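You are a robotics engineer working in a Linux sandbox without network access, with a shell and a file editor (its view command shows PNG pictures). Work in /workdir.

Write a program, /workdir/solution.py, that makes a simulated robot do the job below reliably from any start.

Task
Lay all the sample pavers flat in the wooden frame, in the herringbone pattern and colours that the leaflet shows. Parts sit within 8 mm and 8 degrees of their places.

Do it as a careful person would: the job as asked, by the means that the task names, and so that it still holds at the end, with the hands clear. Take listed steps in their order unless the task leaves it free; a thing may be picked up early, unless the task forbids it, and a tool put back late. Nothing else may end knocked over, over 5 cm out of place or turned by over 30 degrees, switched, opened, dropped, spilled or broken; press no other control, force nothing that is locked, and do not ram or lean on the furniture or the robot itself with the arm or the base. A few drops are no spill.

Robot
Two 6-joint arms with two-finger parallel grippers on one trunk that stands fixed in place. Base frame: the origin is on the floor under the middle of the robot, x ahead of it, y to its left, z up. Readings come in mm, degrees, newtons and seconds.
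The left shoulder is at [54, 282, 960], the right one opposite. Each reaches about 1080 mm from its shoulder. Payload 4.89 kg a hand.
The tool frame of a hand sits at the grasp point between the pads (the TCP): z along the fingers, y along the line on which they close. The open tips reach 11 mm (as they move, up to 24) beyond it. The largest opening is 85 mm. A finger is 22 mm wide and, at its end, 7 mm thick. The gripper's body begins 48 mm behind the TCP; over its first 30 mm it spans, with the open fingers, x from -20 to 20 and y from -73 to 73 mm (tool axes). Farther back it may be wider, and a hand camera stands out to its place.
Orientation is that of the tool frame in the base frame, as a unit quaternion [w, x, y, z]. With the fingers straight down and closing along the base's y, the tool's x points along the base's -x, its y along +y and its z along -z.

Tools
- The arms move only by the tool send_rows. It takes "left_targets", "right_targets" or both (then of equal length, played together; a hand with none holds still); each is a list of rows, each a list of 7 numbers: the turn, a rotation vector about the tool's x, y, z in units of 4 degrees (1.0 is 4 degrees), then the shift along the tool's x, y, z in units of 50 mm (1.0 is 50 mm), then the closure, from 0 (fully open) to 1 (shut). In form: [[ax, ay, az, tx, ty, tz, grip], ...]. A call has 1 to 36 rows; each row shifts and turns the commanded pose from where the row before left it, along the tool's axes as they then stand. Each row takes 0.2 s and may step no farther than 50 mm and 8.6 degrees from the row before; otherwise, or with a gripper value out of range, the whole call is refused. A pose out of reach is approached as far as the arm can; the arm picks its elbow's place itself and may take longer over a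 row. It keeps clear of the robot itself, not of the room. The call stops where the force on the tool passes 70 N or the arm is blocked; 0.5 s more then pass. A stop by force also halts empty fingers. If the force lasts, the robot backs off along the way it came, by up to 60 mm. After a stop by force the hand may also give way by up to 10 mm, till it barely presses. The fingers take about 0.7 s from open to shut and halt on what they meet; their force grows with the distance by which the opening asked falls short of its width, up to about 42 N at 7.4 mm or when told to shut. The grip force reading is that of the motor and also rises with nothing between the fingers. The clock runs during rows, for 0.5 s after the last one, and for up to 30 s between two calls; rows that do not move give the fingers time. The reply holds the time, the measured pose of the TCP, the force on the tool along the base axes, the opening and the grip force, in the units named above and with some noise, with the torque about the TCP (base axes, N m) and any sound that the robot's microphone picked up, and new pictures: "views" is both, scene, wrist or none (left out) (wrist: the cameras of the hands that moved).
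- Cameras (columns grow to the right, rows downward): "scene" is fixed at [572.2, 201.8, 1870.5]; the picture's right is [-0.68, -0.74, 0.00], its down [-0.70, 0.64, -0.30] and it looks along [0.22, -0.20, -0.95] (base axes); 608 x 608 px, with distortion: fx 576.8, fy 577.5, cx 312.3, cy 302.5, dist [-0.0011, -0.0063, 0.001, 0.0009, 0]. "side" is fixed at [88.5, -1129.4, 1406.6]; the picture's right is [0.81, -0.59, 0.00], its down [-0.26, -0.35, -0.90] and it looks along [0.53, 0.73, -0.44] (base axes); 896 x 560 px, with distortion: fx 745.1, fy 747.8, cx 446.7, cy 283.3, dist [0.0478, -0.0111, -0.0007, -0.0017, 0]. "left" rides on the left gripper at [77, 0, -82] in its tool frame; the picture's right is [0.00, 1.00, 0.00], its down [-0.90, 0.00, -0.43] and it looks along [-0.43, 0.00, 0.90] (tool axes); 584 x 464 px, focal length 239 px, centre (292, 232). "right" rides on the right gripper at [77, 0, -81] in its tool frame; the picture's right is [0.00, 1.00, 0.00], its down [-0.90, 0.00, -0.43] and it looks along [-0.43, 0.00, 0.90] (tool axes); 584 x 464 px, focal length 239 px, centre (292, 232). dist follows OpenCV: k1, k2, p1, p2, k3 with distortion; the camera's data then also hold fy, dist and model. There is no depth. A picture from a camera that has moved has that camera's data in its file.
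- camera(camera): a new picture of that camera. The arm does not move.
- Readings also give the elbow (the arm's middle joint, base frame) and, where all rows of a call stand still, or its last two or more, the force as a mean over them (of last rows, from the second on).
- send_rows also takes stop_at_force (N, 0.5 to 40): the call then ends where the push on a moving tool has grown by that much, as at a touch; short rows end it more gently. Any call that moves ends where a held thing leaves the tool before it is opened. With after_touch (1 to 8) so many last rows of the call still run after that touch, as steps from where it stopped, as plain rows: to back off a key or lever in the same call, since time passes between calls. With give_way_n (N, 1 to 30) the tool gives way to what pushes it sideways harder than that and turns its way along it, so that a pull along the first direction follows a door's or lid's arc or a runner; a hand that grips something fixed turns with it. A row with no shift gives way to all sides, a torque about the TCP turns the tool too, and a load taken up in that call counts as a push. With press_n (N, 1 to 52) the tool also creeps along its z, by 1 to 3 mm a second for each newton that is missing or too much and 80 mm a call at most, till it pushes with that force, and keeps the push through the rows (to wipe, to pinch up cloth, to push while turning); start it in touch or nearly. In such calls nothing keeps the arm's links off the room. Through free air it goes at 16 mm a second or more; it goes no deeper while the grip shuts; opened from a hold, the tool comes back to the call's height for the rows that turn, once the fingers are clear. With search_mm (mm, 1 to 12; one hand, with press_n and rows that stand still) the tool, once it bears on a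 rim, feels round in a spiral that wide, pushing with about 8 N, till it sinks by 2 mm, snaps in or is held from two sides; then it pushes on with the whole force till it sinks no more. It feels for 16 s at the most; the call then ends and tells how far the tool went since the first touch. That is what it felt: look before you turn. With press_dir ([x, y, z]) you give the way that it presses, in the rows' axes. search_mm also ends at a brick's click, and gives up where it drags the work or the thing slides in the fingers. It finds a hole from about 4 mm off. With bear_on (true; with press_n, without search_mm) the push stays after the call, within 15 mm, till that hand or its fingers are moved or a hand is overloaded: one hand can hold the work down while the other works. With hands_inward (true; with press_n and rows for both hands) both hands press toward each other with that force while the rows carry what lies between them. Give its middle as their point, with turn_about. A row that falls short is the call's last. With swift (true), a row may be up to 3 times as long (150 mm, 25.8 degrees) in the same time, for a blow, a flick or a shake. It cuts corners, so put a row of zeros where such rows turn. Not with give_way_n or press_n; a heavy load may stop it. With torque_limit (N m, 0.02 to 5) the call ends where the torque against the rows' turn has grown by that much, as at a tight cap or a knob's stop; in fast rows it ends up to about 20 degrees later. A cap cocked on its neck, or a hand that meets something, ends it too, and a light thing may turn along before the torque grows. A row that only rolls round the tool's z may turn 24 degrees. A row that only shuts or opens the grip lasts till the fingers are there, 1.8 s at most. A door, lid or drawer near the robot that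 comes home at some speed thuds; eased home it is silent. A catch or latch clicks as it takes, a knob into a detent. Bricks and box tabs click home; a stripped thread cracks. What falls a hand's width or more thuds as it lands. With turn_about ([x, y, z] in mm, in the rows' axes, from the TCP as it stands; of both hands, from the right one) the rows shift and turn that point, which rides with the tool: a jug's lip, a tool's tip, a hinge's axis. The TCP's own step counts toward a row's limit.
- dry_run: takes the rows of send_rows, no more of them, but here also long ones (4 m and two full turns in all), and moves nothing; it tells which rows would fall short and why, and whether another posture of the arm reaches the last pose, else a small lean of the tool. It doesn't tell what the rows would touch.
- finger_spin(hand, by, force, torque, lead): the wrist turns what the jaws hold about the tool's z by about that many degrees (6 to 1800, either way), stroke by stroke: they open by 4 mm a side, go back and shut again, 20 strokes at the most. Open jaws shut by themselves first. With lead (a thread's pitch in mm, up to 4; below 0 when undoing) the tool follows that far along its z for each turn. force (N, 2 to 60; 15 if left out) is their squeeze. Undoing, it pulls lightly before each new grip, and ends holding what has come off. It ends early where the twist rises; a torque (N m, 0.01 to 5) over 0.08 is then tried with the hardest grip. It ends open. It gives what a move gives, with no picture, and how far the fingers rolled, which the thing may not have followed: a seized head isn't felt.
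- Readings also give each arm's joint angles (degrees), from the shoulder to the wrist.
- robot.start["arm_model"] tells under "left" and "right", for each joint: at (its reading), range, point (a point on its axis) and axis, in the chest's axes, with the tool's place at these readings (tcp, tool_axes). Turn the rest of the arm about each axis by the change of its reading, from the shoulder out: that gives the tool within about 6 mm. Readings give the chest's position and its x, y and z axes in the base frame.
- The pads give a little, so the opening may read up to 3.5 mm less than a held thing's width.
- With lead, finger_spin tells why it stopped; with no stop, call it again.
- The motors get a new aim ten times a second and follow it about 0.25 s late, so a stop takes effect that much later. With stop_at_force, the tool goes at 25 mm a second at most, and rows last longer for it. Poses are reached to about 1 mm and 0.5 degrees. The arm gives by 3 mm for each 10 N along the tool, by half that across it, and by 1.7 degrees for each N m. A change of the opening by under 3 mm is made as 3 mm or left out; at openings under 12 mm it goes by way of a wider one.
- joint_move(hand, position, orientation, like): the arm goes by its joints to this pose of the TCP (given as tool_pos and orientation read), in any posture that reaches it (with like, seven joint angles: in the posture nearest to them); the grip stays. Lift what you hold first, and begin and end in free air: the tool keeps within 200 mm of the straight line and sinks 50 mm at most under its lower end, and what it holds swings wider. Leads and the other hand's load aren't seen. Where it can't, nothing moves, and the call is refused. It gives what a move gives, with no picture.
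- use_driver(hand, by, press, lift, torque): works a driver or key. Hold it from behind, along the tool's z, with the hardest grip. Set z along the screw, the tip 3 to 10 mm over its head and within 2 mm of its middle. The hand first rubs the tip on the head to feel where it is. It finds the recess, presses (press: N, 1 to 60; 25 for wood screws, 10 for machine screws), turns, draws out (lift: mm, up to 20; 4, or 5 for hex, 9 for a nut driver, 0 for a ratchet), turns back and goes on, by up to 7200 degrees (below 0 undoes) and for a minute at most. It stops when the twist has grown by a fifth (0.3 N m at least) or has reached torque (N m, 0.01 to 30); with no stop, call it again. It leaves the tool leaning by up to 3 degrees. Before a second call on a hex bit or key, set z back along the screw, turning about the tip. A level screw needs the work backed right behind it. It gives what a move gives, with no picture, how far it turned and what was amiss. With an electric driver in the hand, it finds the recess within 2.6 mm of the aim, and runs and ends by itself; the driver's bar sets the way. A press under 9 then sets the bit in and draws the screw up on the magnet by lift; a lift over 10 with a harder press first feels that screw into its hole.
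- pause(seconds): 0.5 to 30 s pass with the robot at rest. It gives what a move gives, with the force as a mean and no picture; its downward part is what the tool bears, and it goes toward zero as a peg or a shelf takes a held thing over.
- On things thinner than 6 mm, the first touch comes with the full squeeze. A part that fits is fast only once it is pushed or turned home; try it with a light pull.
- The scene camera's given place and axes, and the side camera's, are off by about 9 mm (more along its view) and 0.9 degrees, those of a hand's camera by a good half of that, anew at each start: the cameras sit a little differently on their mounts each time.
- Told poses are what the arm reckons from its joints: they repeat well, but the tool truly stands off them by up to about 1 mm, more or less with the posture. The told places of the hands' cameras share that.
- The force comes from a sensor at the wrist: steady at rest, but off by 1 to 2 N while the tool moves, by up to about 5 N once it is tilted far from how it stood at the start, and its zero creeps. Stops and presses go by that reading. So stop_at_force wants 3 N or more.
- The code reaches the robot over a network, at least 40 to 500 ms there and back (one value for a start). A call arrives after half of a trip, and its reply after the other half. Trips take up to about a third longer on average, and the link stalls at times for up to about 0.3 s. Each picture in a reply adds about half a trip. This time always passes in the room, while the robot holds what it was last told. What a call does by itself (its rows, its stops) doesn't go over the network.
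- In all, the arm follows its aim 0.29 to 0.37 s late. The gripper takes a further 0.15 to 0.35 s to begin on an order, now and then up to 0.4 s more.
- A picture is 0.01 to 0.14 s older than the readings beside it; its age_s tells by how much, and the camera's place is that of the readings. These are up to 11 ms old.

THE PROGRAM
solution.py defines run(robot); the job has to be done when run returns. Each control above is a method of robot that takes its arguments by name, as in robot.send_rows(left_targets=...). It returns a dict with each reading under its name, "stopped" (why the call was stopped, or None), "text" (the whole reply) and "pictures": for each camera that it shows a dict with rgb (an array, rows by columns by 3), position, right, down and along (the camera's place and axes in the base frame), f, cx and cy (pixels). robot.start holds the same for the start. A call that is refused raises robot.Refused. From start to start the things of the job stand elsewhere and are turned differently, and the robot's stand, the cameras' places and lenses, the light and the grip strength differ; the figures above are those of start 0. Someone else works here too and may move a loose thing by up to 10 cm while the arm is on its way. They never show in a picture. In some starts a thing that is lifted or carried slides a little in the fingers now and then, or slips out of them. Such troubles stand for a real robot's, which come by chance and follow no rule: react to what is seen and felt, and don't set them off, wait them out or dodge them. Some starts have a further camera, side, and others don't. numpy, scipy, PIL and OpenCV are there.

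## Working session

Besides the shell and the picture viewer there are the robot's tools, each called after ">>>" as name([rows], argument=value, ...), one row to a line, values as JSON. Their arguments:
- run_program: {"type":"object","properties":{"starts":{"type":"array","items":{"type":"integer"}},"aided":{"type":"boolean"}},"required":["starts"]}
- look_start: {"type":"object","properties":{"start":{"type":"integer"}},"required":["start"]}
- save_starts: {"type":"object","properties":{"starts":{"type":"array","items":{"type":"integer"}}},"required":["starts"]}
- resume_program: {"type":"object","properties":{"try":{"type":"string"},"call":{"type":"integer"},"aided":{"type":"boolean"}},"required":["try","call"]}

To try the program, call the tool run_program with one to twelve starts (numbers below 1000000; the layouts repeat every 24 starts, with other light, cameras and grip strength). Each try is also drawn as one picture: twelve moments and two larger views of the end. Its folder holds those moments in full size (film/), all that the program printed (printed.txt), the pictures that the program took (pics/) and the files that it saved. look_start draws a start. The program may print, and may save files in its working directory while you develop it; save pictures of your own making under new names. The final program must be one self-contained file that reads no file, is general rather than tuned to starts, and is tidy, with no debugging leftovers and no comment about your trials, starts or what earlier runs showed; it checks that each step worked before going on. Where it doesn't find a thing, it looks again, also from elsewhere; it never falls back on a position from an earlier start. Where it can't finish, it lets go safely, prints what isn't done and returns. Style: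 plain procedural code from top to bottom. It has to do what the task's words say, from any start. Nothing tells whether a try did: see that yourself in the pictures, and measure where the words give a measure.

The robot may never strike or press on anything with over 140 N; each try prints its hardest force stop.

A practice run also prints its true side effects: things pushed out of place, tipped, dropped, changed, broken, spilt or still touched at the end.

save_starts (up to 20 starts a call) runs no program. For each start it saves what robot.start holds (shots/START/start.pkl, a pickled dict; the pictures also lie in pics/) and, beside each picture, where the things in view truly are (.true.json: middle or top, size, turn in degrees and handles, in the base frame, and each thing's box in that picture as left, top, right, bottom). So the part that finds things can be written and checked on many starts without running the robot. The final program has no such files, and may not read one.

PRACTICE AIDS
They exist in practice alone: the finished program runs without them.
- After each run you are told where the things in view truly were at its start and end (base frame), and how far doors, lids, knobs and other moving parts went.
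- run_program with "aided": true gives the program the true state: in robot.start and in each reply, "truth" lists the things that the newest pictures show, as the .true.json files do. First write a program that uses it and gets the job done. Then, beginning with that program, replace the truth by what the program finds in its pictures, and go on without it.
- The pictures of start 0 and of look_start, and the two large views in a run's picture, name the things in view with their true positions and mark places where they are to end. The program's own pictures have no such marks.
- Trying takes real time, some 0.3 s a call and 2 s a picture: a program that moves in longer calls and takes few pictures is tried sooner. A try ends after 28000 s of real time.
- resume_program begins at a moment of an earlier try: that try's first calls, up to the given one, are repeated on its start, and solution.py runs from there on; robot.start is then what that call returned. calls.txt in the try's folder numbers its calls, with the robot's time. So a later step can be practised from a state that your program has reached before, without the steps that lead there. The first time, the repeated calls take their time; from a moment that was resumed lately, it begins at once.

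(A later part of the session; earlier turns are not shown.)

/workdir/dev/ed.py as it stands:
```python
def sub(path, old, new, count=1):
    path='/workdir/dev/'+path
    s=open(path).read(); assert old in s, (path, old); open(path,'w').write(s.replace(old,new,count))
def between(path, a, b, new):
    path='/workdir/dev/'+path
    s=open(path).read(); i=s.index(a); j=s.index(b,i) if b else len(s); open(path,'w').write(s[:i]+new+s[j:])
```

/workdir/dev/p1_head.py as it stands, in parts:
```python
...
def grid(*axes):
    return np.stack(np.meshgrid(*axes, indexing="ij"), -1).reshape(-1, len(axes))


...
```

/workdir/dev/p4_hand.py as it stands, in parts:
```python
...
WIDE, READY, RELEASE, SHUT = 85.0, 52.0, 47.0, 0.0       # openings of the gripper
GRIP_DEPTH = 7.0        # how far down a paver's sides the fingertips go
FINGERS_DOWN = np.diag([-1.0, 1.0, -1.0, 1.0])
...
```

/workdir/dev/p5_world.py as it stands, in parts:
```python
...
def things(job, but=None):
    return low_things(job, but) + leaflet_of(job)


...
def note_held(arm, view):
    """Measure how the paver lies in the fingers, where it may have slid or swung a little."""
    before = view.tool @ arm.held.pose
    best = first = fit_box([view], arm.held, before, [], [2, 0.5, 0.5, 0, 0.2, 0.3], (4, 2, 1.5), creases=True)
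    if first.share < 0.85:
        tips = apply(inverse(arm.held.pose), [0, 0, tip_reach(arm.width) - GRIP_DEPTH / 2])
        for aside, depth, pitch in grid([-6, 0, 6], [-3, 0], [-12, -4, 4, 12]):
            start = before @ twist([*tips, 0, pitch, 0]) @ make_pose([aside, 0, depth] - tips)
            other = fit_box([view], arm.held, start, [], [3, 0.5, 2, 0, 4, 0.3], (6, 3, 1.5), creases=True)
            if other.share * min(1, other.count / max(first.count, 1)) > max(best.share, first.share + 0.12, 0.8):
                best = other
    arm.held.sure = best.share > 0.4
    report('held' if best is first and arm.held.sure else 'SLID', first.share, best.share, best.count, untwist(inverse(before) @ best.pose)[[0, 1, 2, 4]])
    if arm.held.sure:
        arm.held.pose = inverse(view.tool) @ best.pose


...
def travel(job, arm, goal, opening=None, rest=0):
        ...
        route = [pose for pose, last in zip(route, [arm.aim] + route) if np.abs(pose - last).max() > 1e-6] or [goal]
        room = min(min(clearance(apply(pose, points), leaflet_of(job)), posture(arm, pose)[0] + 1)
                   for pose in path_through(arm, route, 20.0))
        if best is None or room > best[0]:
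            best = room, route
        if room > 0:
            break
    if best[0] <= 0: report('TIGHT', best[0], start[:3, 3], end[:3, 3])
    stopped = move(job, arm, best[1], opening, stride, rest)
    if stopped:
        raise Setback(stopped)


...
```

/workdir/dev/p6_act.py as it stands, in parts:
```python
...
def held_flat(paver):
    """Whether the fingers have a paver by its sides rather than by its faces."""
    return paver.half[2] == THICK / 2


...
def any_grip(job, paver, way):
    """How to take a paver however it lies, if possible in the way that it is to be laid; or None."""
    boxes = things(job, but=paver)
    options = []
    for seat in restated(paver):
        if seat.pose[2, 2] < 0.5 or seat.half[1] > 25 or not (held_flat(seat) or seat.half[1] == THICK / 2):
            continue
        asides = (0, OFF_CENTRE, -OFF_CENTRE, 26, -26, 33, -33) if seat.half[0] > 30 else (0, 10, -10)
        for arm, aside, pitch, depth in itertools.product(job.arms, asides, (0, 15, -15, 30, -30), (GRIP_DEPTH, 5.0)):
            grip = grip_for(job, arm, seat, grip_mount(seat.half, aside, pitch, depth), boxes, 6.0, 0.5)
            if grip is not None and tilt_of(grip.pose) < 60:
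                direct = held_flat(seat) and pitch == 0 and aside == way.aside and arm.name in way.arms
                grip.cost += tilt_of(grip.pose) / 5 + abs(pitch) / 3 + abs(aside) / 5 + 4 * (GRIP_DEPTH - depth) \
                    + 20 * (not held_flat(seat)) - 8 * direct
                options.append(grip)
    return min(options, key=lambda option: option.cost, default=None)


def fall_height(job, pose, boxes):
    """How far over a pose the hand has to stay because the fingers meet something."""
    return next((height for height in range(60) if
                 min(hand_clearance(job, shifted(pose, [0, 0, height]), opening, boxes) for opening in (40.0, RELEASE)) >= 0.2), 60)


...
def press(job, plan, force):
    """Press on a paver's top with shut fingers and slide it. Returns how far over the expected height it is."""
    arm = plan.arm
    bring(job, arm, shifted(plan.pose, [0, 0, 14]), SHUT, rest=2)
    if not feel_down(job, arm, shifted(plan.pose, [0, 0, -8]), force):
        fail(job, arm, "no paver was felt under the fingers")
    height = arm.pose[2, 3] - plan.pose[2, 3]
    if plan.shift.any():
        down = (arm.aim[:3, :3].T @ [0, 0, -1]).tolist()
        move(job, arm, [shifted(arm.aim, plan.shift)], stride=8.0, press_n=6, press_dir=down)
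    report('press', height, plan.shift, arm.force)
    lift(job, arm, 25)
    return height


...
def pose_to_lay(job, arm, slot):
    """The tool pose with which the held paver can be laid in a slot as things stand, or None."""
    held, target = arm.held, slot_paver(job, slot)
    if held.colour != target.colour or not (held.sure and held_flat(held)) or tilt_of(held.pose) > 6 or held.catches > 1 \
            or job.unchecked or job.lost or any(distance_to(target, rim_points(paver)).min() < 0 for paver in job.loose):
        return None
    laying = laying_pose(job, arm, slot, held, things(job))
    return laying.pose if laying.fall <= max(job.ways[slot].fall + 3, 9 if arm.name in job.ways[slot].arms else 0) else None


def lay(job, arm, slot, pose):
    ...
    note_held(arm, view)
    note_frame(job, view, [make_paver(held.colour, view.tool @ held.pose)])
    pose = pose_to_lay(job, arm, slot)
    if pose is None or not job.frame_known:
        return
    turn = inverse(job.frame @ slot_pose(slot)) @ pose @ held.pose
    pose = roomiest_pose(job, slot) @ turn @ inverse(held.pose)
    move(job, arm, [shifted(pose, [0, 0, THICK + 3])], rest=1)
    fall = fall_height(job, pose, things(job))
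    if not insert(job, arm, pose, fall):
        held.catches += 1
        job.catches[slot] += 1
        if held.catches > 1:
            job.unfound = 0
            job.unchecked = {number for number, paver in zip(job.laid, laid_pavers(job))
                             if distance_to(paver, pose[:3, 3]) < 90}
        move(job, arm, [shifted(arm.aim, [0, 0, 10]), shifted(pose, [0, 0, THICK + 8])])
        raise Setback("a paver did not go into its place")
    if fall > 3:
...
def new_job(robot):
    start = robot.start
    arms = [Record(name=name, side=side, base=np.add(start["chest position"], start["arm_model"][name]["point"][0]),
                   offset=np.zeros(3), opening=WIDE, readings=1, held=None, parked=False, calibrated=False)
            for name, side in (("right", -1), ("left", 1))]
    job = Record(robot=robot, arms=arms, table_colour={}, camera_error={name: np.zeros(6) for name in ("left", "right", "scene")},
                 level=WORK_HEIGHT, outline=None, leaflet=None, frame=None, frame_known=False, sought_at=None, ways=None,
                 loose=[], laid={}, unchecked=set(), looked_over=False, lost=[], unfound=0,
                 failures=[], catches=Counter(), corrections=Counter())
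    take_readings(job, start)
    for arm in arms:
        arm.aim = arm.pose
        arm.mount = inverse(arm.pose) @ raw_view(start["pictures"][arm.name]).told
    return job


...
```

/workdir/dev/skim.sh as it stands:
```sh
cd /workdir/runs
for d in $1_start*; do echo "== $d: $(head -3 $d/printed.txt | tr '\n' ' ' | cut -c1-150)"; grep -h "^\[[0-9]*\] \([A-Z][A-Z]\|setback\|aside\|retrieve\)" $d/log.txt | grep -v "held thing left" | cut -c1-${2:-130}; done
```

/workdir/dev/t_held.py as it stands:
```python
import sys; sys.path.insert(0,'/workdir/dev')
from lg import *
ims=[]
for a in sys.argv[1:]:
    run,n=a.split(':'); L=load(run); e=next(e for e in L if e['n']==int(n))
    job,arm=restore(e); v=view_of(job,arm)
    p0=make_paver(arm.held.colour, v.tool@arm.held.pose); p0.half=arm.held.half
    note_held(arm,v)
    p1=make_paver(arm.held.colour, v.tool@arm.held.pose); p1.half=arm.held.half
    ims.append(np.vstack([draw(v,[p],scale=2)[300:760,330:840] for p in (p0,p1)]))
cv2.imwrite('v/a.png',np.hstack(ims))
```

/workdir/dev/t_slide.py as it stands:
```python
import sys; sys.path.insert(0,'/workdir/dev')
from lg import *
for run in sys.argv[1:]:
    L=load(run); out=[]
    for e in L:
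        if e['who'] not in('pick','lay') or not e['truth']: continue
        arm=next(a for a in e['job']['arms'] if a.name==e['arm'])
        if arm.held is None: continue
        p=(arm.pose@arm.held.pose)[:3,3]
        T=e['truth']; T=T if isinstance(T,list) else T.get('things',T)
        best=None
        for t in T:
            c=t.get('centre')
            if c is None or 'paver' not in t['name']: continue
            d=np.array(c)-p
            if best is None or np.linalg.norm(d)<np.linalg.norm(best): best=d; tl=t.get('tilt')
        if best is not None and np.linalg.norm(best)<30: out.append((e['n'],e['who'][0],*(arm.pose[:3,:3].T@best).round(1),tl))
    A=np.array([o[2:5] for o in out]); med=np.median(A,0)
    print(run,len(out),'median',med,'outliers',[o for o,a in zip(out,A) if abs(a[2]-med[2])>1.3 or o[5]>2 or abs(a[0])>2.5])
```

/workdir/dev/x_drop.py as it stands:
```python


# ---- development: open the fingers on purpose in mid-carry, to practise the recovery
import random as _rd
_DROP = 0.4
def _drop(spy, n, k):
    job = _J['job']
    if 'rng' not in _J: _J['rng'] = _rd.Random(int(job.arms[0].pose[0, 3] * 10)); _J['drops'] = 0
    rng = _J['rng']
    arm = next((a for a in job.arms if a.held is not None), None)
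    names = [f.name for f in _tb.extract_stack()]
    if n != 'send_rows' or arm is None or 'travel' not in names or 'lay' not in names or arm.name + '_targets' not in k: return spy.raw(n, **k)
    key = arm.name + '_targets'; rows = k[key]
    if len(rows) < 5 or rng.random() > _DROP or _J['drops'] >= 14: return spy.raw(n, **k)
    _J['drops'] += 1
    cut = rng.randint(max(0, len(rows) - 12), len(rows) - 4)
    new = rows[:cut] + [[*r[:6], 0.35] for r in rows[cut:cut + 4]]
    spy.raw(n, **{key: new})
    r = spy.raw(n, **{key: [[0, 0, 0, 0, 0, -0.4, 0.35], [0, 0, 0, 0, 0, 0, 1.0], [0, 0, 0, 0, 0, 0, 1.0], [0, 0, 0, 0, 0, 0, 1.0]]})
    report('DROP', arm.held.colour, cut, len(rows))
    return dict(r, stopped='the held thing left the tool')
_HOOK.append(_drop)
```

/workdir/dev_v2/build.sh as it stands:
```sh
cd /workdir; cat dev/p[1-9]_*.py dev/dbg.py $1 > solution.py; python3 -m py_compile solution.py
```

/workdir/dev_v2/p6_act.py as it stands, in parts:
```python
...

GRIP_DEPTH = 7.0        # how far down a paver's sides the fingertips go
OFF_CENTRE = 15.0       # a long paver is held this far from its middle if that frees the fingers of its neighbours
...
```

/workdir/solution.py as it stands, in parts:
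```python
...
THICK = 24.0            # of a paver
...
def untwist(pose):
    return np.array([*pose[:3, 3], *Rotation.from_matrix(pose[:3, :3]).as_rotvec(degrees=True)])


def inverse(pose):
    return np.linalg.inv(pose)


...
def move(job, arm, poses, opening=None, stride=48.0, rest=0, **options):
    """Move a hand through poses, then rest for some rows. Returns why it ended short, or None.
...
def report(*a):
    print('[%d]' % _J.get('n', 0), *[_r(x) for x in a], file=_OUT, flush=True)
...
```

```bash
cd /workdir; sh dev/skim.sh 012; grep -h "ways" runs/012_start9/log.txt; grep -h "left the tool" runs/012_start*/log.txt | cut -c1-60; grep -h "release\|press" runs/012_start9/log.txt | cut -c1-70 | head -40
```

```text
== 012_start8: All pavers are laid. real 849 cpu 48 robot 953 
[66] UNSURE beige [622.9, -162.3, 752.5] None
[128] SLID 0.81 0.96 55 [-0.27, 0.12, -0.33, -1.94]
[250] SHORT False [-0.86, -0.47, -2.48] [-0.5, -1.1, 0.6]
[251] SHORT False [-0.86, -0.47, -2.48] [-0.5, -1.0, 0.7]
[252] setback the fingers met something on the way to a paver
[269] setback a paver slipped out of the fingers
[284] setback a paver slipped out of the fingers
[339] SLID 0.76 0.94 54 [0.35, 0.06, -0.51, -2.37]
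[393] MISS right [-0.24, 1.07, 4.18, -0.25, -0.14, 0.06] [976.3, -373.5, 813.6] (67.36, -6.0, 89.25) 1 {}
== 012_start9: All pavers are laid. real 794 cpu 43 robot 852 
[72] setback a paver slipped out of the fingers
[81] retrieve beige None ('right', [40.75, 20.0, 12.0], [-15.0, 29.0], 0.0, 0.0)
[115] CROOKED 3 [0.34, 2.71, 0.96]
[115] retrieve red 3 ('right', [40.75, 20.0, 12.0], [-15.0, 29.0], 0.0, 0.0)
[248] SLID 0.78 0.92 90 [-0.4, 0.09, -0.58, -1.24]
[262] MISS right [2.26, 0.64, 4.68, -0.07, 0.32, 0.21] [911.0, 119.6, 815.8] (11.16, 24.45, -5.43) 1 {}
[404] MISS right [-0.05, -3.16, 4.36, 0.23, 0.28, 0.36] [821.3, 72.3, 827.9] (12.62, 24.38, 40.08) 21 {}
[404] setback the hand fell short of its aim
[30] ways [(0, 'rl', 7), (15, 'rl', 0), (15, 'rl', 7), (15, 'rl', 7), (15, 'rl', 0), (0, 'r', 7), (0, 'rl', 15), (15, 'r', 0), (15, 'r', 7), (15, 'r', 0), (15, 'r', 0), (0, 'rl', 15), (15, 'r', 7), (0, 'r', 7), (0, 'r', 7), (15, 'r', 0), (0, 'r', 15), (15, 'r', 7), (0, 'r', 15)]
[269] STOPPED stopped in row 5 (left hand): the held thing l
[284] STOPPED stopped in row 3 (left hand): the held thing l
[72] STOPPED stopped in row 10 (left hand): the held thing l
[42] release 0 7 [0.13, 0.2, 6.25, -0.15] [0.2, 0.1, 1.4]
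[46] press 0.16 [0.0, 0.0, 0.0] [0.2, 0.2, 0.8]
[60] release 1 0 [0.23, -0.02, 0.16, -0.18] [-0.7, 0.4, 0.8]
[91] release 2 0 [0.53, -0.37, 0.59, 0.02] [-0.2, -0.3, 0.2]
[108] release 3 7 [0.07, 1.21, 5.89, 0.43] [-0.2, -0.1, 0.5]
[112] press -0.04 [0.0, 0.0, 0.0] [0.2, 1.0, 0.6]
[125] release 3 0 [-0.07, -0.01, -0.27, 0.14] [-0.2, 0.6, -1.3]
[135] press -0.36 [-60.62, 35.0, 0.0] [2.7, -0.6, 5.6]
[147] release 4 0 [0.51, 0.93, 0.02, 0.17] [0.5, 0.2, 0.8]
[164] release 5 7 [0.2, -0.28, 6.48, -0.05] [-0.8, 0.0, 3.0]
[168] press -0.22 [0.0, 0.0, 0.0] [-1.3, 0.4, 1.5]
[184] release 6 14 [0.56, 0.46, 13.55, -0.09] [-1.4, 1.0, 3.6]
[188] press 0.4 [0.0, 0.0, 0.0] [-0.8, 0.3, 1.8]
[203] release 7 0 [0.24, 0.08, -0.29, 0.08] [-0.6, -0.7, 1.4]
[219] release 8 6 [0.33, 0.57, 5.87, 0.11] [-0.7, 0.3, -1.3]
[223] press -0.09 [0.0, 0.0, 0.0] [-0.5, 0.5, 1.1]
[237] release 9 0 [0.4, 0.09, 0.51, 0.02] [0.1, 0.2, -0.8]
[252] release 10 0 [-0.05, 0.21, 0.38, 0.11] [-0.8, 0.3, 0.2]
[261] press -0.59 [-40.0, 69.28, 0.0] [1.2, -2.2, 5.5]
[275] release 11 14 [-0.35, -0.25, 14.02, -0.1] [-0.3, 0.7, -1.3]
[280] press -0.47 [0.0, 0.0, 0.0] [-0.6, 0.5, 0.7]
[297] release 12 7 [0.53, -0.44, 5.96, 0.42] [0.0, 0.7, 0.6]
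[301] press -0.58 [0.0, 0.0, 0.0] [-0.6, 0.3, 1.0]
[316] release 13 7 [-0.03, 0.16, 6.39, -0.33] [-0.4, 0.4, -0.7]
[320] press -0.23 [0.0, 0.0, 0.0] [-1.0, 0.5, 1.3]
[335] release 14 7 [0.56, -0.08, 6.09, 0.39] [0.7, -0.1, 0.6]
[339] press -0.27 [0.0, 0.0, 0.0] [0.0, 0.4, 0.8]
[353] release 15 0 [0.04, 0.36, -0.86, 0.12] [0.0, 0.3, 0.5]
[369] release 16 15 [0.76, -0.04, 14.72, -0.25] [-0.3, 0.0, -1.4]
[373] press -0.09 [0.0, 0.0, 0.0] [-0.1, 0.1, 0.4]
[388] release 17 7 [-0.62, -0.19, 5.99, -0.14] [-0.3, 0.6, 0.5]
[392] press -0.08 [0.0, 0.0, 0.0] [-0.2, 0.3, 0.6]
[401] press -0.43 [-263.1, -95.8, 0.0] [3.0, 2.2, 4.8]
[416] release 18 14 [-0.04, 0.59, 14.3, -0.59] [-0.4, -0.1, -0.8]
[420] press -0.39 [0.0, 0.0, 0.0] [-0.6, 0.3, 1.2]
```

```bash
cd /workdir; python3 dev/t_slide.py 012_start8 012_start9 011_start8 011_start9 011_start10 011_start11 011_start12 011_start7 2>&1 | cut -c1-400; grep -B4 -A3 "left the tool" runs/012_start8/log.txt | cut -c1-120; grep -B4  "left the tool" runs/011_start8/log.txt | cut -c1-120; grep "release\|laid 3" runs/012_start9/log.txt | sed -n 4,7p
```

```text
012_start8 33 median [-0.3  0.2  0.3] outliers []
012_start9 33 median [-0.3  0.5  0.6] outliers []
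011_start8 32 median [-0.2  0.2  0.1] outliers []
011_start9 36 median [0.  0.5 0.2] outliers [(52, 'p', -0.5, 0.8, 2.6, 3), (234, 'p', -0.6, 0.2, 0.8, 180), (236, 'l', 0.1, -0.5, 0.2, 180), (340, 'p', 0.0, 0.7, 0.5, 19), (459, 'p', 0.5, -0.8, 0.4, 20)]
011_start10 33 median [-0.2  0.   0.2] outliers [(157, 'l', 0.4, -0.7, 2.3, 5), (190, 'l', 0.6, -0.3, 0.5, 3)]
011_start11 32 median [-0.6  0.1 -1.3] outliers []
011_start12 33 median [-0.2 -0.1  0.3] outliers []
011_start7 32 median [-0.85 -0.6  -0.1 ] outliers []
[261] pose red 3 0.97 1.0 298 [937.1, 348.6, 752.3] -85.24 0.98
[263] plan 12 left red [750.8, 511.3, 752.5] 29.02 1.0 1.0 None
[265] at False [-0.73, 0.24, -0.28] [-0.4, -0.9, 0.5]
[268] held 0.93 0.93 88 [0.14, 0.07, -0.02, -0.26]
[269] STOPPED stopped in row 5 (left hand): the held thing left the tool; the commanded pose is now the measured one
[269] setback a paver slipped out of the fingers
[272] spots red [(3383, [738.0, 462.0])]
[278] pose red 3 0.98 1.0 310 [744.7, 465.9, 752.2] 22.6 1.14
[280] plan 12 left red [744.8, 465.7, 752.5] 22.63 1.0 1.0 None
[282] at False [-0.22, -0.01, -0.48] [-0.2, -0.9, 0.3]
[284] STOPPED stopped in row 3 (left hand): the held thing left the tool; the commanded pose is now the measured one
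[284] setback a paver slipped out of the fingers
[287] spots red [(3108, [722.0, 468.0])]
[293] pose red 3 0.98 0.86 326 [726.7, 470.3, 752.3] -140.54 0.45
[329] press -0.69 [-59.09, 10.42, 0.0] [2.3, -0.4, 6.0]
[332] plan 17 right beige [979.1, -383.4, 752.2] 44.25 1.0 1.0 None
[334] at False [-0.27, 0.72, -1.08] [-0.3, -0.4, 0.0]
[337] held 0.99 0.99 92 [0.19, 0.07, 0.04, -0.26]
[338] STOPPED stopped in row 8 (right hand): the held thing left the tool; the commanded pose is now the measured one
--
[341] spots beige [(3546, [868.0, -273.0])]
[347] pose beige 3 0.98 0.94 337 [877.0, -272.6, 752.2] 23.53 0.24
[349] plan 17 right beige [877.2, -272.5, 752.2] 23.6 1.0 1.0 None
[351] at False [-0.25, 0.24, 0.32] [-0.3, -0.5, 0.3]
[353] STOPPED stopped in row 3 (right hand): the held thing left the tool; the commanded pose is now the measured one
--
[376] laid 17 [0.96, 0.95] 77 [0.6, -0.22, 0.25] moved [0.76, -0.1, 0.19]
[379] plan 18 left grey [877.4, 442.5, 752.2] 32.07 1.0 0.9 None
[381] at False [0.4, -0.43, -0.46] [-0.6, -1.1, 0.1]
[384] held 0.79 0.79 58 [0.12, 0.01, -0.09, -0.01]
[385] STOPPED stopped in row 22 (left hand): the held thing left the tool; the commanded pose is now the measured one
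[108] release 3 7 [0.07, 1.21, 5.89, 0.43] [-0.2, -0.1, 0.5]
[115] laid 3 [0.94, 0.93] 94 [0.34, 2.71, 0.96] moved [0.28, 1.5, 0.53]
[125] release 3 0 [-0.07, -0.01, -0.27, 0.14] [-0.2, 0.6, -1.3]
[129] laid 3 [1.0, 1.0] 92 [0.32, 0.1, 0.1] moved [0.39, 0.1, -0.04]
```

```bash
cd /workdir; grep -h -B3 "SHORT" runs/011_start10/log.txt runs/011_start12/log.txt runs/012_start8/log.txt | cut -c1-100 | grep -v SHORT; cd dev; python3 - <<'E'
from ed import *
sub('p5_world.py','''    stopped = move(job, arm, best[1], opening, stride, rest)
''','''    stopped = move(job, arm, best[1], opening, stride, rest)
    if stopped and np.abs(untwist(inverse(goal) @ arm.pose)).max() < 10:
        stopped = move(job, arm, [goal], rest=rest)
''')
sub('p6_act.py','''press_n=6, press_dir=down)
''','''press_n=6, press_dir=down)
        arm.readings = 0
''')
sub('p6_act.py','''< 2.5:
            break
''','''< 2.5:
            break
        arm.aim = arm.pose
''')
sub('p6_act.py','''    fall = fall_height(job, pose, things(job))
''','''    fall = fall_height(job, pose, things(job))
    report('over', (arm.pose - pose)[:3, 3] - [0, 0, THICK + 3])
''')
E
cd ..; sh dev/build.sh; sed -i 's/^GRIP_DEPTH = 7.0 /GRIP_DEPTH = 12.0 /' solution.py
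```

```text
[165] frame 0.92 120 [-0.0, -0.07, -0.1, -0.0] False
[165] laid 7 [0.99, 0.99] 86 [0.85, 0.63, 0.07] moved [-0.02, -0.04, -0.06]
[167] plan 8 right red [628.7, 249.7, 752.2] 76.52 1.0 1.0 None
--
[174] frame 0.92 168 [0.29, -0.03, -0.11, 0.0] False
[174] laid 7 [1.0, 1.0] 90 [0.2, 0.65, 0.06] moved [-0.04, 0.19, 0.08]
[177] plan 8 right red [662.0, 208.6, 752.4] 78.4 1.0 1.0 None
--
[245] frame 0.98 387 [-0.2, -0.02, -0.05, -0.01] False
[245] laid 11 [0.92, 0.92] 93 [1.07, -0.74, 1.19] moved [0.72, 0.24, 0.79]
[248] plan 12 left red [937.2, 348.9, 752.5] 94.82 1.0 1.0 None
```

>>> run_program(starts=[9,10,11,3], aided=true)

```text
start 9: the program ran to its end; ended at 761 s after 410 calls; force stops 0; side effects: none; picture: runs/013_start9/film.png
truly, at the start (base frame, mm): grey half paver middle [819.0, 84.0, 752.0], turned 23.0 degrees; beige paver middle [742.0, -398.0, 752.0], turned 165.0 degrees; beige paver middle [952.0, 46.0, 752.0], turned 14.0 degrees; grey half paver middle [756.0, 273.0, 752.0], turned 78.0 degrees; red paver middle [776.0, -546.0, 752.0], turned -93.0 degrees; red paver middle [662.0, 246.0, 752.0], turned -174.0 degrees; red paver middle [1002.0, 166.0, 752.0], turned 91.0 degrees; red paver middle [946.0, -472.0, 752.0], turned 105.0 degrees; grey half paver middle [852.0, -488.0, 752.0], turned 11.0 degrees; beige paver middle [969.0, -360.0, 752.0], turned -104.0 degrees; beige paver middle [631.0, -68.0, 752.0], turned -96.0 degrees; beige paver middle [641.0, -244.0, 752.0], turned 33.0 degrees; grey half paver middle [936.0, 152.0, 752.0], turned 121.0 degrees; grey half paver middle [1084.0, 169.0, 752.0], turned 64.0 degrees; red paver middle [773.0, 157.0, 752.0], turned -174.0 degrees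; red paver middle [638.0, -377.0, 752.0], turned 144.0 degrees
truly, at the end (base frame, mm): grey half paver middle [857.0, -88.0, 762.0], turned 91.0 degrees; beige paver middle [837.0, -214.0, 762.0], turned 179.0 degrees; beige paver middle [754.0, -130.0, 762.0], turned -2.0 degrees; grey half paver middle [734.0, -88.0, 762.0], turned 89.0 degrees; red paver middle [775.0, -235.0, 762.0], turned 90.0 degrees; red paver middle [816.0, -275.0, 762.0], turned -91.0 degrees; red paver middle [774.0, -67.0, 762.0], turned -90.0 degrees; red paver middle [732.0, -192.0, 762.0], turned -90.0 degrees; grey half paver middle [858.0, -255.0, 762.0], turned 90.0 degrees; beige paver middle [795.0, -172.0, 762.0], turned 180.0 degrees; beige paver middle [795.0, -5.0, 762.0], turned 0.0 degrees; beige paver middle [837.0, -46.0, 762.0], turned 0.0 degrees; grey half paver middle [858.0, -5.0, 762.0], turned 90.0 degrees; grey half paver middle [732.0, -254.0, 762.0], turned 0.0 degrees; red paver middle [858.0, -152.0, 762.0], turned -91.0 degrees; red paver middle [816.0, -110.0, 762.0], turned -90.0 degrees
All pavers are laid.
real 712 cpu 32 robot 760

start 10: the program ran to its end; ended at 987 s after 428 calls; force stops 0; side effects: none; picture: runs/013_start10/film.png
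truly, at the start (base frame, mm): grey half paver middle [844.0, 207.0, 752.0], turned -12.0 degrees; beige paver middle [654.0, -298.0, 752.0], turned -86.0 degrees; beige paver middle [947.0, 163.0, 752.0], turned 43.0 degrees; grey half paver middle [640.0, 380.0, 752.0], turned 90.0 degrees; red paver middle [972.0, -340.0, 752.0], turned -160.0 degrees; red paver middle [629.0, 250.0, 752.0], turned -104.0 degrees; red paver middle [742.0, 211.0, 752.0], turned -4.0 degrees; red paver middle [741.0, -289.0, 752.0], turned -163.0 degrees; grey half paver middle [875.0, -375.0, 752.0], turned 26.0 degrees; beige paver middle [951.0, -229.0, 752.0], turned 64.0 degrees; beige paver middle [701.0, 295.0, 752.0], turned -88.0 degrees; beige paver middle [640.0, -128.0, 752.0], turned -103.0 degrees; grey half paver middle [752.0, 474.0, 752.0], turned -30.0 degrees; grey half paver middle [853.0, 375.0, 752.0], turned -77.0 degrees; red paver middle [1014.0, 375.0, 752.0], turned 87.0 degrees; red paver middle [734.0, -485.0, 752.0], turned 74.0 degrees
truly, at the end (base frame, mm): grey half paver middle [858.0, 95.0, 762.0], turned 0.0 degrees; beige paver middle [838.0, -114.0, 762.0], turned 0.0 degrees; beige paver middle [796.0, -72.0, 762.0], turned 0.0 degrees; grey half paver middle [732.0, 10.0, 762.0], turned 88.0 degrees; red paver middle [818.0, -10.0, 762.0], turned -90.0 degrees; red paver middle [858.0, -52.0, 762.0], turned -91.0 degrees; red paver middle [774.0, 32.0, 762.0], turned 90.0 degrees; red paver middle [732.0, 76.0, 762.0], turned -90.0 degrees; grey half paver middle [857.0, -156.0, 762.0], turned 89.0 degrees; beige paver middle [797.0, 95.0, 762.0], turned 0.0 degrees; beige paver middle [755.0, -31.0, 762.0], turned 0.0 degrees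; beige paver middle [837.0, 53.0, 762.0], turned 0.0 degrees; grey half paver middle [732.0, -156.0, 762.0], turned -89.0 degrees; grey half paver middle [858.0, 11.0, 762.0], turned 180.0 degrees; red paver middle [776.0, -135.0, 762.0], turned 89.0 degrees; red paver middle [816.0, -176.0, 762.0], turned -92.0 degrees
All pavers are laid.
real 870 cpu 37 robot 986

start 11: the program ran to its end; ended at 906 s after 464 calls; force stops 0; side effects: none; picture: runs/013_start11/film.png
truly, at the start (base frame, mm): grey half paver middle [847.0, 226.0, 752.0], turned 119.0 degrees; beige paver middle [737.0, -330.0, 752.0], turned -100.0 degrees; beige paver middle [890.0, 387.0, 752.0], turned 159.0 degrees; grey half paver middle [710.0, 221.0, 752.0], turned 79.0 degrees; red paver middle [1005.0, -291.0, 752.0], turned 31.0 degrees; red paver middle [637.0, 312.0, 752.0], turned -121.0 degrees; red paver middle [626.0, 95.0, 752.0], turned 14.0 degrees; red paver middle [624.0, -41.0, 752.0], turned -51.0 degrees; grey half paver middle [659.0, -457.0, 752.0], turned 8.0 degrees; beige paver middle [890.0, -272.0, 752.0], turned 31.0 degrees; beige paver middle [780.0, 228.0, 752.0], turned -92.0 degrees; beige paver middle [828.0, -433.0, 752.0], turned -110.0 degrees; grey half paver middle [713.0, 450.0, 752.0], turned -170.0 degrees; grey half paver middle [906.0, 311.0, 752.0], turned 115.0 degrees; red paver middle [943.0, 165.0, 752.0], turned -85.0 degrees; red paver middle [635.0, -362.0, 752.0], turned 91.0 degrees
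truly, at the end (base frame, mm): grey half paver middle [856.0, 95.0, 762.0], turned 91.0 degrees; beige paver middle [837.0, -114.0, 762.0], turned 180.0 degrees; beige paver middle [753.0, -30.0, 762.0], turned -179.0 degrees; grey half paver middle [858.0, 13.0, 762.0], turned 1.0 degrees; red paver middle [816.0, -175.0, 762.0], turned 90.0 degrees; red paver middle [732.0, -94.0, 762.0], turned -90.0 degrees; red paver middle [775.0, 32.0, 762.0], turned 90.0 degrees; red paver middle [733.0, 74.0, 762.0], turned 91.0 degrees; grey half paver middle [857.0, -195.0, 762.0], turned 90.0 degrees; beige paver middle [838.0, 53.0, 762.0], turned 0.0 degrees; beige paver middle [795.0, 95.0, 762.0], turned 1.0 degrees; beige paver middle [796.0, -72.0, 762.0], turned 180.0 degrees; grey half paver middle [733.0, -154.0, 762.0], turned -180.0 degrees; grey half paver middle [733.0, 11.0, 762.0], turned 0.0 degrees; red paver middle [816.0, -10.0, 762.0], turned 90.0 degrees; red paver middle [858.0, -51.0, 762.0], turned -90.0 degrees
All pavers are laid.
real 826 cpu 44 robot 906

start 3: the program ran to its end; ended at 827 s after 437 calls; force stops 0; side effects: none; picture: runs/013_start3/film.png
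truly, at the start (base frame, mm): grey half paver middle [808.0, 376.0, 752.0], turned 18.0 degrees; beige paver middle [620.0, -359.0, 752.0], turned -99.0 degrees; beige paver middle [881.0, 261.0, 752.0], turned -36.0 degrees; grey half paver middle [696.0, 295.0, 752.0], turned 55.0 degrees; red paver middle [844.0, -358.0, 752.0], turned 163.0 degrees; red paver middle [631.0, -1.0, 752.0], turned -110.0 degrees; red paver middle [830.0, 138.0, 752.0], turned 8.0 degrees; red paver middle [882.0, -454.0, 752.0], turned 6.0 degrees; grey half paver middle [973.0, -409.0, 752.0], turned -90.0 degrees; beige paver middle [904.0, -590.0, 752.0], turned -53.0 degrees; beige paver middle [723.0, 406.0, 752.0], turned -16.0 degrees; beige paver middle [798.0, -576.0, 752.0], turned 81.0 degrees; grey half paver middle [789.0, 241.0, 752.0], turned -12.0 degrees; grey half paver middle [969.0, 306.0, 752.0], turned -96.0 degrees; red paver middle [691.0, 175.0, 752.0], turned 2.0 degrees; red paver middle [639.0, -161.0, 752.0], turned 118.0 degrees
truly, at the end (base frame, mm): grey half paver middle [734.0, -205.0, 762.0], turned -1.0 degrees; beige paver middle [836.0, 3.0, 762.0], turned 180.0 degrees; beige paver middle [795.0, 45.0, 762.0], turned 0.0 degrees; grey half paver middle [733.0, -39.0, 762.0], turned 88.0 degrees; red paver middle [857.0, -102.0, 762.0], turned -90.0 degrees; red paver middle [774.0, -18.0, 762.0], turned 90.0 degrees; red paver middle [816.0, -59.0, 762.0], turned 90.0 degrees; red paver middle [816.0, -225.0, 762.0], turned 91.0 degrees; grey half paver middle [857.0, -39.0, 762.0], turned 0.0 degrees; beige paver middle [794.0, -122.0, 762.0], turned 0.0 degrees; beige paver middle [752.0, -81.0, 762.0], turned 0.0 degrees; beige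 paver middle [837.0, -163.0, 762.0], turned 180.0 degrees; grey half paver middle [857.0, 45.0, 762.0], turned -2.0 degrees; grey half paver middle [857.0, -206.0, 762.0], turned 0.0 degrees; red paver middle [775.0, -184.0, 762.0], turned 91.0 degrees; red paver middle [733.0, 23.0, 762.0], turned -89.0 degrees
All pavers are laid.
real 760 cpu 32 robot 827
```

```bash
cd /workdir; sh dev/skim.sh 013; python3 dev/t_slide.py 013_start9 013_start10 013_start11 013_start3 2>&1 | cut -c1-300; cat > dev/t_over.py <<'E'
import re,sys,glob,numpy as np
A=[]
for f in glob.glob(f'/workdir/runs/{sys.argv[1]}_*/log.txt'):
    o=None
    for l in open(f):
        w=l.split(' ',2)
        if len(w)<3: continue
        n=[float(x) for x in re.findall(r'-?\d+\.?\d*',w[2])]
        if w[1]=='over': o=n
        if w[1]=='down' and o: A.append(o+n[2:4]+[n[0]-n[1]]); o=None
A=np.array(A); print(len(A),'std',A.std(0).round(2),'mean',A.mean(0).round(2),'diff',(A[:,:2]-A[:,3:5]).std(0).round(2),'max',abs(A).max(0))
E
python3 dev/t_over.py 013
```

```text
== 013_start10: All pavers are laid. real 870 cpu 37 robot 986 
[69] SHORT False [-0.09, -1.78, -2.62] [0.2, -0.2, 1.2]
[77] CATCH 20.26 5 [0.8, -0.13] [0.5, -0.2, -0.5] 40.0
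[116] SLID 0.77 0.91 91 [0.19, 0.32, -1.65, 1.74]
[131] SLID 0.26 0.26 57 [-0.1, 0.1, 0.86, 0.01]
[131] aside grey [20.0, 20.0, 12.0] False [857.7, 182.4, 774.7] 0.04
[257] SLID 0.67 0.98 92 [-0.24, 0.22, -3.67, -0.19]
[332] MISS left [1.92, 1.14, 4.78, 0.0, -0.06, -0.0] [972.0, 386.7, 814.7] (71.93, 7.01, -1.25) 1 {}
== 013_start11: All pavers are laid. real 826 cpu 44 robot 906 
[70] SHORT False [-0.76, -1.09, 2.49] [0.6, -0.6, -0.3]
[145] setback a paver slipped out of the fingers
[160] setback a paver slipped out of the fingers
[263] SLID 0.38 0.96 91 [0.09, 0.29, -5.32, -0.3]
[338] MISS left [2.73, 0.63, 5.51, -0.0, 0.23, -0.0] [972.3, 313.8, 813.0] (66.17, 2.33, -0.78) 1 {}
[344] setback a paver slipped out of the fingers
[362] SLID 0.53 0.89 89 [-0.36, 0.38, -3.8, 6.26]
[362] aside red [40.75, 20.0, 12.0] True [756.3, 182.0, 775.3] 5.88
== 013_start3: All pavers are laid. real 760 cpu 32 robot 827 
[280] aside grey [20.0, 20.0, 12.0] True [677.1, 242.0, 774.6] 0.09
[304] CROOKED 13 [3.66, -0.71, -1.64]
[304] retrieve grey 13 ('right', [20.0, 20.0, 12.0], [-0.0, 29.0], 0.0, 0.0)
[362] CATCH 18.7 13 [0.82, -0.2] [-0.2, -0.4, -0.7] 39.9
[409] CATCH 19.7 13 [0.7, -0.46] [0.4, -0.1, 0.0] 39.9
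== 013_start9: All pavers are laid. real 712 cpu 32 robot 760 
[234] MISS right [2.93, 0.72, 4.64, -0.1, 0.16, -0.03] [911.1, 119.8, 815.7] (11.21, 24.51, -5.2) 1 {}
[369] MISS left [-1.53, -5.19, -4.95, 0.55, -0.4, 0.12] [1077.0, 164.0, 845.4] (10.68, -5.56, 1.66) 21 {}
013_start9 32 median [-0.3  0.4  0.6] outliers []
013_start10 34 median [-0.35 -0.1   0.35] outliers [(116, 'l', 0.3, 0.8, 0.6, 3), (131, 'l', -0.2, 0.2, 5.2, 0), (257, 'l', 0.2, 0.6, 3.0, 1)]
013_start11 32 median [-0.6   0.05 -2.  ] outliers [(263, 'l', -0.5, 1.1, 3.1, 1)]
013_start3 35 median [-0.6  0.3 -0.3] outliers []
77 std [0.57 0.38 0.45 0.48 0.35 0.57] mean [ 0.1   0.04 -0.2   0.12 -0.13 -0.46] diff [0.38 0.34] max [1.77 0.93 1.91 1.64 0.95 1.63]
```

```bash
cd /workdir/dev; python3 - <<'E'
from ed import *
sub('p4_hand.py','GRIP_DEPTH = 7.0        # how','GRIP_DEPTH = 12.0       # how')
sub('p5_world.py','grid([-6, 0, 6], [-3, 0], [-12, -4, 4, 12])','grid([-5, 0, 5], [-7.5, -5, -2.5, 0], [-8, 0, 8])')
sub('p6_act.py','''        for arm, aside, pitch, depth in itertools.product(job.arms, asides, (0, 15, -15, 30, -30), (GRIP_DEPTH, 5.0)):''','''        depths = (GRIP_DEPTH, 8.0, 5.0) if held_flat(seat) else (8.0, 5.0)
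        for arm, aside, pitch, depth in itertools.product(job.arms, asides, (0, 15, -15, 30, -30), depths):''')
sub('p6_act.py','4 * (GRIP_DEPTH - depth) \\','60 / depth \\')
sub('p6_act.py','''    return laying.pose if laying.fall <= max(job.ways[slot].fall + 3, 9 if arm.name in job.ways[slot].arms else 0) else None''','''    allowed = max(job.ways[slot].fall + 3, GRIP_DEPTH + 2 if arm.name in job.ways[slot].arms else 0)
    return laying.pose if laying.fall <= allowed else None''')
E
cd ..; sh dev/build.sh; python3 dev/t_held.py 013_start10:131 013_start11:362 013_start10:116; grep -B8 -A12 "CROOKED" runs/013_start3/log.txt | cut -c1-120;  sh dev/build.sh dev/x_drop.py
```

```text
[0] SLID 0.26 0.8 61 [-0.28, 0.09, -5.42, 0.0]
[0] SLID 0.53 0.9 89 [-0.32, 0.37, -3.73, 6.39]
[0] SLID 0.77 0.91 91 [0.18, 0.33, -1.61, 1.67]
[294] held 0.75 0.75 56 [0.08, 0.0, -0.03, 0.02]
[294] frame 0.91 207 [0.02, 0.21, 0.34, -0.05] False
[295] over [-0.75, -0.01, 0.42]
[296] down 3.82 5 [-0.45, -0.01] [-1.6, -0.5, 4.2] 39.9
[297] release 13 5 [1.81, -0.44, 3.82, -0.15] [-1.1, -0.6, 3.6]
[301] press 0.01 [0.0, 0.0, 0.0] [0.4, -0.3, 1.9]
[304] frame 0.94 226 [-0.08, 0.16, 0.04, -0.0] False
[304] laid 13 [0.89, 0.92] 66 [3.66, -0.71, -1.64] moved [1.85, -0.26, -1.49]
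[304] CROOKED 13 [3.66, -0.71, -1.64]
[304] retrieve grey 13 ('right', [20.0, 20.0, 12.0], [-0.0, 29.0], 0.0, 0.0)
[306] at False [-0.01, -0.25, 0.08] [0.1, -0.1, 1.0]
[309] held 0.7 0.7 60 [0.36, -0.04, -0.29, 0.03]
[311] held 0.77 0.77 60 [-0.08, 0.03, 0.19, 0.02]
[311] frame 0.91 208 [0.19, -0.19, 0.05, -0.02] False
[312] over [-0.01, -0.31, -0.15]
[313] down -0.45 0 [0.09, -0.51] [-1.3, -0.7, 4.8] 39.9
[313] release 13 0 [2.34, 0.03, -0.45, -0.33] [-1.3, -0.7, 4.8]
[317] frame 0.95 221 [-0.42, 0.12, 0.1, 0.01] False
[317] laid 13 [0.71, 0.73] 62 [2.42, -0.17, -0.27] moved [0.08, -0.2, 0.06]
[319] plan 14 right grey [632.4, -563.8, 751.8] 11.12 1.0 0.92 None
[321] at False [0.3, 0.07, -0.24] [0.0, -0.3, 1.2]
```

>>> run_program(starts=[13,14,15,16], aided=true)

```text
start 13: the program ran to its end; ended at 1469 s after 666 calls; force stops 0; side effects: none; picture: runs/014_start13/film.png
truly, at the start (base frame, mm): grey half paver middle [852.0, 534.0, 752.0], turned 138.0 degrees; beige paver middle [633.0, -122.0, 752.0], turned 91.0 degrees; beige paver middle [631.0, 69.0, 752.0], turned -126.0 degrees; grey half paver middle [664.0, 174.0, 752.0], turned -63.0 degrees; red paver middle [861.0, -364.0, 752.0], turned -125.0 degrees; red paver middle [936.0, 202.0, 752.0], turned -64.0 degrees; red paver middle [783.0, 345.0, 752.0], turned -87.0 degrees; red paver middle [944.0, -93.0, 752.0], turned -18.0 degrees; grey half paver middle [958.0, -456.0, 752.0], turned 117.0 degrees; beige paver middle [887.0, -254.0, 752.0], turned 82.0 degrees; beige paver middle [874.0, 357.0, 752.0], turned -56.0 degrees; beige paver middle [787.0, -252.0, 752.0], turned -12.0 degrees; grey half paver middle [756.0, 461.0, 752.0], turned -75.0 degrees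; grey half paver middle [1096.0, 375.0, 752.0], turned 179.0 degrees; red paver middle [685.0, 306.0, 752.0], turned -4.0 degrees; red paver middle [700.0, -409.0, 752.0], turned -112.0 degrees
truly, at the end (base frame, mm): grey half paver middle [858.0, 61.0, 762.0], turned 0.0 degrees; beige paver middle [795.0, 145.0, 762.0], turned -180.0 degrees; beige paver middle [836.0, 104.0, 762.0], turned 180.0 degrees; grey half paver middle [733.0, 62.0, 762.0], turned -90.0 degrees; red paver middle [859.0, -2.0, 762.0], turned -90.0 degrees; red paver middle [733.0, 124.0, 762.0], turned 91.0 degrees; red paver middle [816.0, 41.0, 762.0], turned -90.0 degrees; red paver middle [816.0, -125.0, 762.0], turned 90.0 degrees; grey half paver middle [856.0, -147.0, 762.0], turned 179.0 degrees; beige paver middle [797.0, -21.0, 762.0], turned 1.0 degrees; beige paver middle [753.0, -145.0, 762.0], turned 1.0 degrees; beige paver middle [837.0, -63.0, 762.0], turned -1.0 degrees; grey half paver middle [857.0, 145.0, 762.0], turned -90.0 degrees; grey half paver middle [733.0, -104.0, 762.0], turned -180.0 degrees; red paver middle [774.0, 82.0, 762.0], turned 90.0 degrees; red paver middle [774.0, -83.0, 762.0], turned -90.0 degrees
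All pavers are laid.
real 1007 cpu 114 robot 1469

start 14: the program ran to its end; ended at 1524 s after 680 calls; force stops 0; side effects: none; picture: runs/014_start14/film.png
truly, at the start (base frame, mm): grey half paver middle [838.0, 336.0, 752.0], turned 85.0 degrees; beige paver middle [813.0, -406.0, 752.0], turned 180.0 degrees; beige paver middle [945.0, 25.0, 752.0], turned -164.0 degrees; grey half paver middle [754.0, 96.0, 752.0], turned 146.0 degrees; red paver middle [685.0, -448.0, 752.0], turned 172.0 degrees; red paver middle [633.0, 39.0, 752.0], turned 130.0 degrees; red paver middle [975.0, 331.0, 752.0], turned 1.0 degrees; red paver middle [632.0, -128.0, 752.0], turned 80.0 degrees; grey half paver middle [1022.0, -550.0, 752.0], turned -72.0 degrees; beige paver middle [859.0, -505.0, 752.0], turned 59.0 degrees; beige paver middle [833.0, 204.0, 752.0], turned 118.0 degrees; beige paver middle [869.0, -662.0, 752.0], turned -23.0 degrees; grey half paver middle [660.0, 288.0, 752.0], turned -81.0 degrees; grey half paver middle [969.0, 113.0, 752.0], turned 152.0 degrees; red paver middle [741.0, 215.0, 752.0], turned 82.0 degrees; red paver middle [654.0, -634.0, 752.0], turned 33.0 degrees
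truly, at the end (base frame, mm): grey half paver middle [731.0, -91.0, 762.0], turned 91.0 degrees; beige paver middle [836.0, -47.0, 762.0], turned 180.0 degrees; beige paver middle [754.0, -131.0, 762.0], turned -179.0 degrees; grey half paver middle [858.0, -89.0, 762.0], turned 0.0 degrees; red paver middle [733.0, -194.0, 762.0], turned -90.0 degrees; red paver middle [858.0, -152.0, 762.0], turned -90.0 degrees; red paver middle [816.0, -275.0, 762.0], turned -91.0 degrees; red paver middle [816.0, -111.0, 762.0], turned 90.0 degrees; grey half paver middle [734.0, -255.0, 762.0], turned -90.0 degrees; beige paver middle [837.0, -213.0, 762.0], turned 0.0 degrees; beige paver middle [795.0, -6.0, 762.0], turned 180.0 degrees; beige paver middle [753.0, -295.0, 762.0], turned 0.0 degrees; grey half paver middle [858.0, -5.0, 762.0], turned -90.0 degrees; grey half paver middle [857.0, -296.0, 762.0], turned 90.0 degrees; red paver middle [731.0, -24.0, 762.0], turned 90.0 degrees; red paver middle [775.0, -234.0, 762.0], turned 90.0 degrees
All pavers are laid.
real 1034 cpu 120 robot 1524

start 15: the program ran to its end; ended at 1529 s after 717 calls; force stops 0; side effects: none; picture: runs/014_start15/film.png
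truly, at the start (base frame, mm): grey half paver middle [793.0, 316.0, 752.0], turned -176.0 degrees; beige paver middle [671.0, -226.0, 752.0], turned -90.0 degrees; beige paver middle [1027.0, 188.0, 752.0], turned 41.0 degrees; grey half paver middle [658.0, 399.0, 752.0], turned 8.0 degrees; red paver middle [959.0, -135.0, 752.0], turned 76.0 degrees; red paver middle [646.0, 12.0, 752.0], turned -51.0 degrees; red paver middle [732.0, 229.0, 752.0], turned 77.0 degrees; red paver middle [663.0, -517.0, 752.0], turned 164.0 degrees; grey half paver middle [743.0, -370.0, 752.0], turned 147.0 degrees; beige paver middle [954.0, -284.0, 752.0], turned 46.0 degrees; beige paver middle [629.0, 164.0, 752.0], turned -48.0 degrees; beige paver middle [1005.0, -461.0, 752.0], turned -105.0 degrees; grey half paver middle [812.0, 410.0, 752.0], turned -38.0 degrees; grey half paver middle [649.0, 273.0, 752.0], turned 53.0 degrees; red paver middle [924.0, 82.0, 752.0], turned 82.0 degrees; red paver middle [649.0, -418.0, 752.0], turned 68.0 degrees
truly, at the end (base frame, mm): grey half paver middle [857.0, 14.0, 762.0], turned 0.0 degrees; beige paver middle [795.0, -70.0, 762.0], turned 180.0 degrees; beige paver middle [754.0, -29.0, 762.0], turned -1.0 degrees; grey half paver middle [731.0, -154.0, 762.0], turned 0.0 degrees; red paver middle [815.0, -175.0, 762.0], turned 91.0 degrees; red paver middle [733.0, 74.0, 762.0], turned 90.0 degrees; red paver middle [775.0, 33.0, 762.0], turned 90.0 degrees; red paver middle [732.0, -90.0, 762.0], turned -90.0 degrees; grey half paver middle [857.0, -154.0, 762.0], turned 1.0 degrees; beige paver middle [794.0, 95.0, 762.0], turned 0.0 degrees; beige paver middle [837.0, 54.0, 762.0], turned 0.0 degrees; beige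 paver middle [754.0, -195.0, 762.0], turned -180.0 degrees; grey half paver middle [733.0, 12.0, 762.0], turned -90.0 degrees; grey half paver middle [859.0, 97.0, 762.0], turned -90.0 degrees; red paver middle [773.0, -133.0, 762.0], turned -90.0 degrees; red paver middle [858.0, -49.0, 762.0], turned 90.0 degrees
All pavers are laid.
real 1078 cpu 134 robot 1529

start 16: the program ran to its end; ended at 1279 s after 560 calls; force stops 0; side effects: none; picture: runs/014_start16/film.png
truly, at the start (base frame, mm): grey half paver middle [930.0, 350.0, 752.0], turned 66.0 degrees; beige paver middle [815.0, -476.0, 752.0], turned 122.0 degrees; beige paver middle [924.0, 199.0, 752.0], turned 116.0 degrees; grey half paver middle [701.0, 351.0, 752.0], turned 6.0 degrees; red paver middle [919.0, -248.0, 752.0], turned 20.0 degrees; red paver middle [906.0, 521.0, 752.0], turned 9.0 degrees; red paver middle [643.0, 61.0, 752.0], turned -120.0 degrees; red paver middle [705.0, -282.0, 752.0], turned -54.0 degrees; grey half paver middle [946.0, -329.0, 752.0], turned 22.0 degrees; beige paver middle [650.0, -152.0, 752.0], turned 85.0 degrees; beige paver middle [830.0, 320.0, 752.0], turned -90.0 degrees; beige paver middle [1018.0, -341.0, 752.0], turned 75.0 degrees; grey half paver middle [1019.0, 310.0, 752.0], turned -19.0 degrees; grey half paver middle [645.0, 423.0, 752.0], turned 149.0 degrees; red paver middle [789.0, 490.0, 752.0], turned 131.0 degrees; red paver middle [976.0, -469.0, 752.0], turned 11.0 degrees
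truly, at the end (base frame, mm): grey half paver middle [858.0, 61.0, 762.0], turned 0.0 degrees; beige paver middle [795.0, -21.0, 762.0], turned 180.0 degrees; beige paver middle [754.0, 20.0, 762.0], turned 180.0 degrees; grey half paver middle [856.0, 145.0, 762.0], turned 0.0 degrees; red paver middle [816.0, 42.0, 762.0], turned 90.0 degrees; red paver middle [776.0, -84.0, 762.0], turned 90.0 degrees; red paver middle [732.0, 124.0, 762.0], turned -90.0 degrees; red paver middle [858.0, -1.0, 762.0], turned 90.0 degrees; grey half paver middle [858.0, -146.0, 762.0], turned 91.0 degrees; beige paver middle [838.0, 103.0, 762.0], turned 180.0 degrees; beige paver middle [793.0, 145.0, 762.0], turned -179.0 degrees; beige paver middle [753.0, -146.0, 762.0], turned 0.0 degrees; grey half paver middle [732.0, -105.0, 762.0], turned 3.0 degrees; grey half paver middle [734.0, 62.0, 762.0], turned 90.0 degrees; red paver middle [735.0, -42.0, 762.0], turned -90.0 degrees; red paver middle [817.0, -125.0, 762.0], turned 90.0 degrees
All pavers are laid.
real 852 cpu 82 robot 1279
```

```bash
cd /workdir; sh dev/skim.sh 014 110 | grep -v "DROP\|slipped\|retrieve\|aside\| MISS.* 1 {}"; grep -c "slipped" runs/014*/log.txt; grep -h calibrated runs/01[1-4]*/log.txt | sed 's/.*\] \[//' | tr -d ']' | python3 -c "
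import sys
print(sorted(max(map(float,l.split(','))) for l in sys.stdin)[:8])"; grep -h survey runs/01[1-4]*/log.txt | awk '{printf "%s ", $NF}'
```

```text
== 014_start13: All pavers are laid. real 1007 cpu 114 robot 1469 
[136] CROOKED 5 [1.54, -2.39, 3.5]
[457] MISS right [2.34, 4.05, 1.26, -0.25, 0.16, -0.48] [950.3, -92.3, 844.0] (12.02, 11.7, 0.47) 19 {}
[538] MISS left [4.36, 0.12, -3.58, -0.25, 0.05, -0.27] [380.0, 620.0, 1000.0] (438.4, 52.81, -22.81) 19 {}
[556] MISS left [4.45, -0.64, -2.68, -0.22, -0.06, -0.13] [380.0, 620.0, 1000.0] (438.4, 52.81, -22.81) 19 {}
[568] SHORT False [1.21, 0.28, 2.52] [0.7, 0.3, 0.4]
[634] SLID 0.79 0.91 58 [0.27, -0.03, -0.67, -2.45]
[638] CATCH 20.77 13 [-0.37, -0.6] [-0.2, 0.7, 0.9] 40.1
== 014_start14: All pavers are laid. real 1034 cpu 120 robot 1524 
[262] SLID 0.65 0.96 91 [0.12, 0.16, -2.35, 2.04]
== 014_start15: All pavers are laid. real 1078 cpu 134 robot 1529 
[52] setback the fingers missed a paver
[141] SHORT False [-2.17, 0.96, -1.56] [0.5, 0.6, -0.3]
[320] SLID 0.76 0.89 90 [-0.15, 0.3, -1.9, 2.78]
[451] SLID 0.85 1.0 91 [-0.11, 0.04, -1.14, 1.8]
== 014_start16: All pavers are laid. real 852 cpu 82 robot 1279 
[136] CROOKED 5 [2.7, 0.5, 1.33]
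[156] SLID 0.78 0.9 58 [0.33, 0.06, -0.64, -1.95]
[171] SLID 0.72 0.85 54 [-1.46, 0.36, 0.31, -2.63]
runs/014_start13/log.txt:14
runs/014_start14/log.txt:15
runs/014_start15/log.txt:16
runs/014_start16/log.txt:8
[0.82, 0.84, 0.86, 0.86, 0.86, 0.87, 0.87, 0.87]
19 19 19 19 19 19 19 19 19 19 19 19 19 19 19 19 
```

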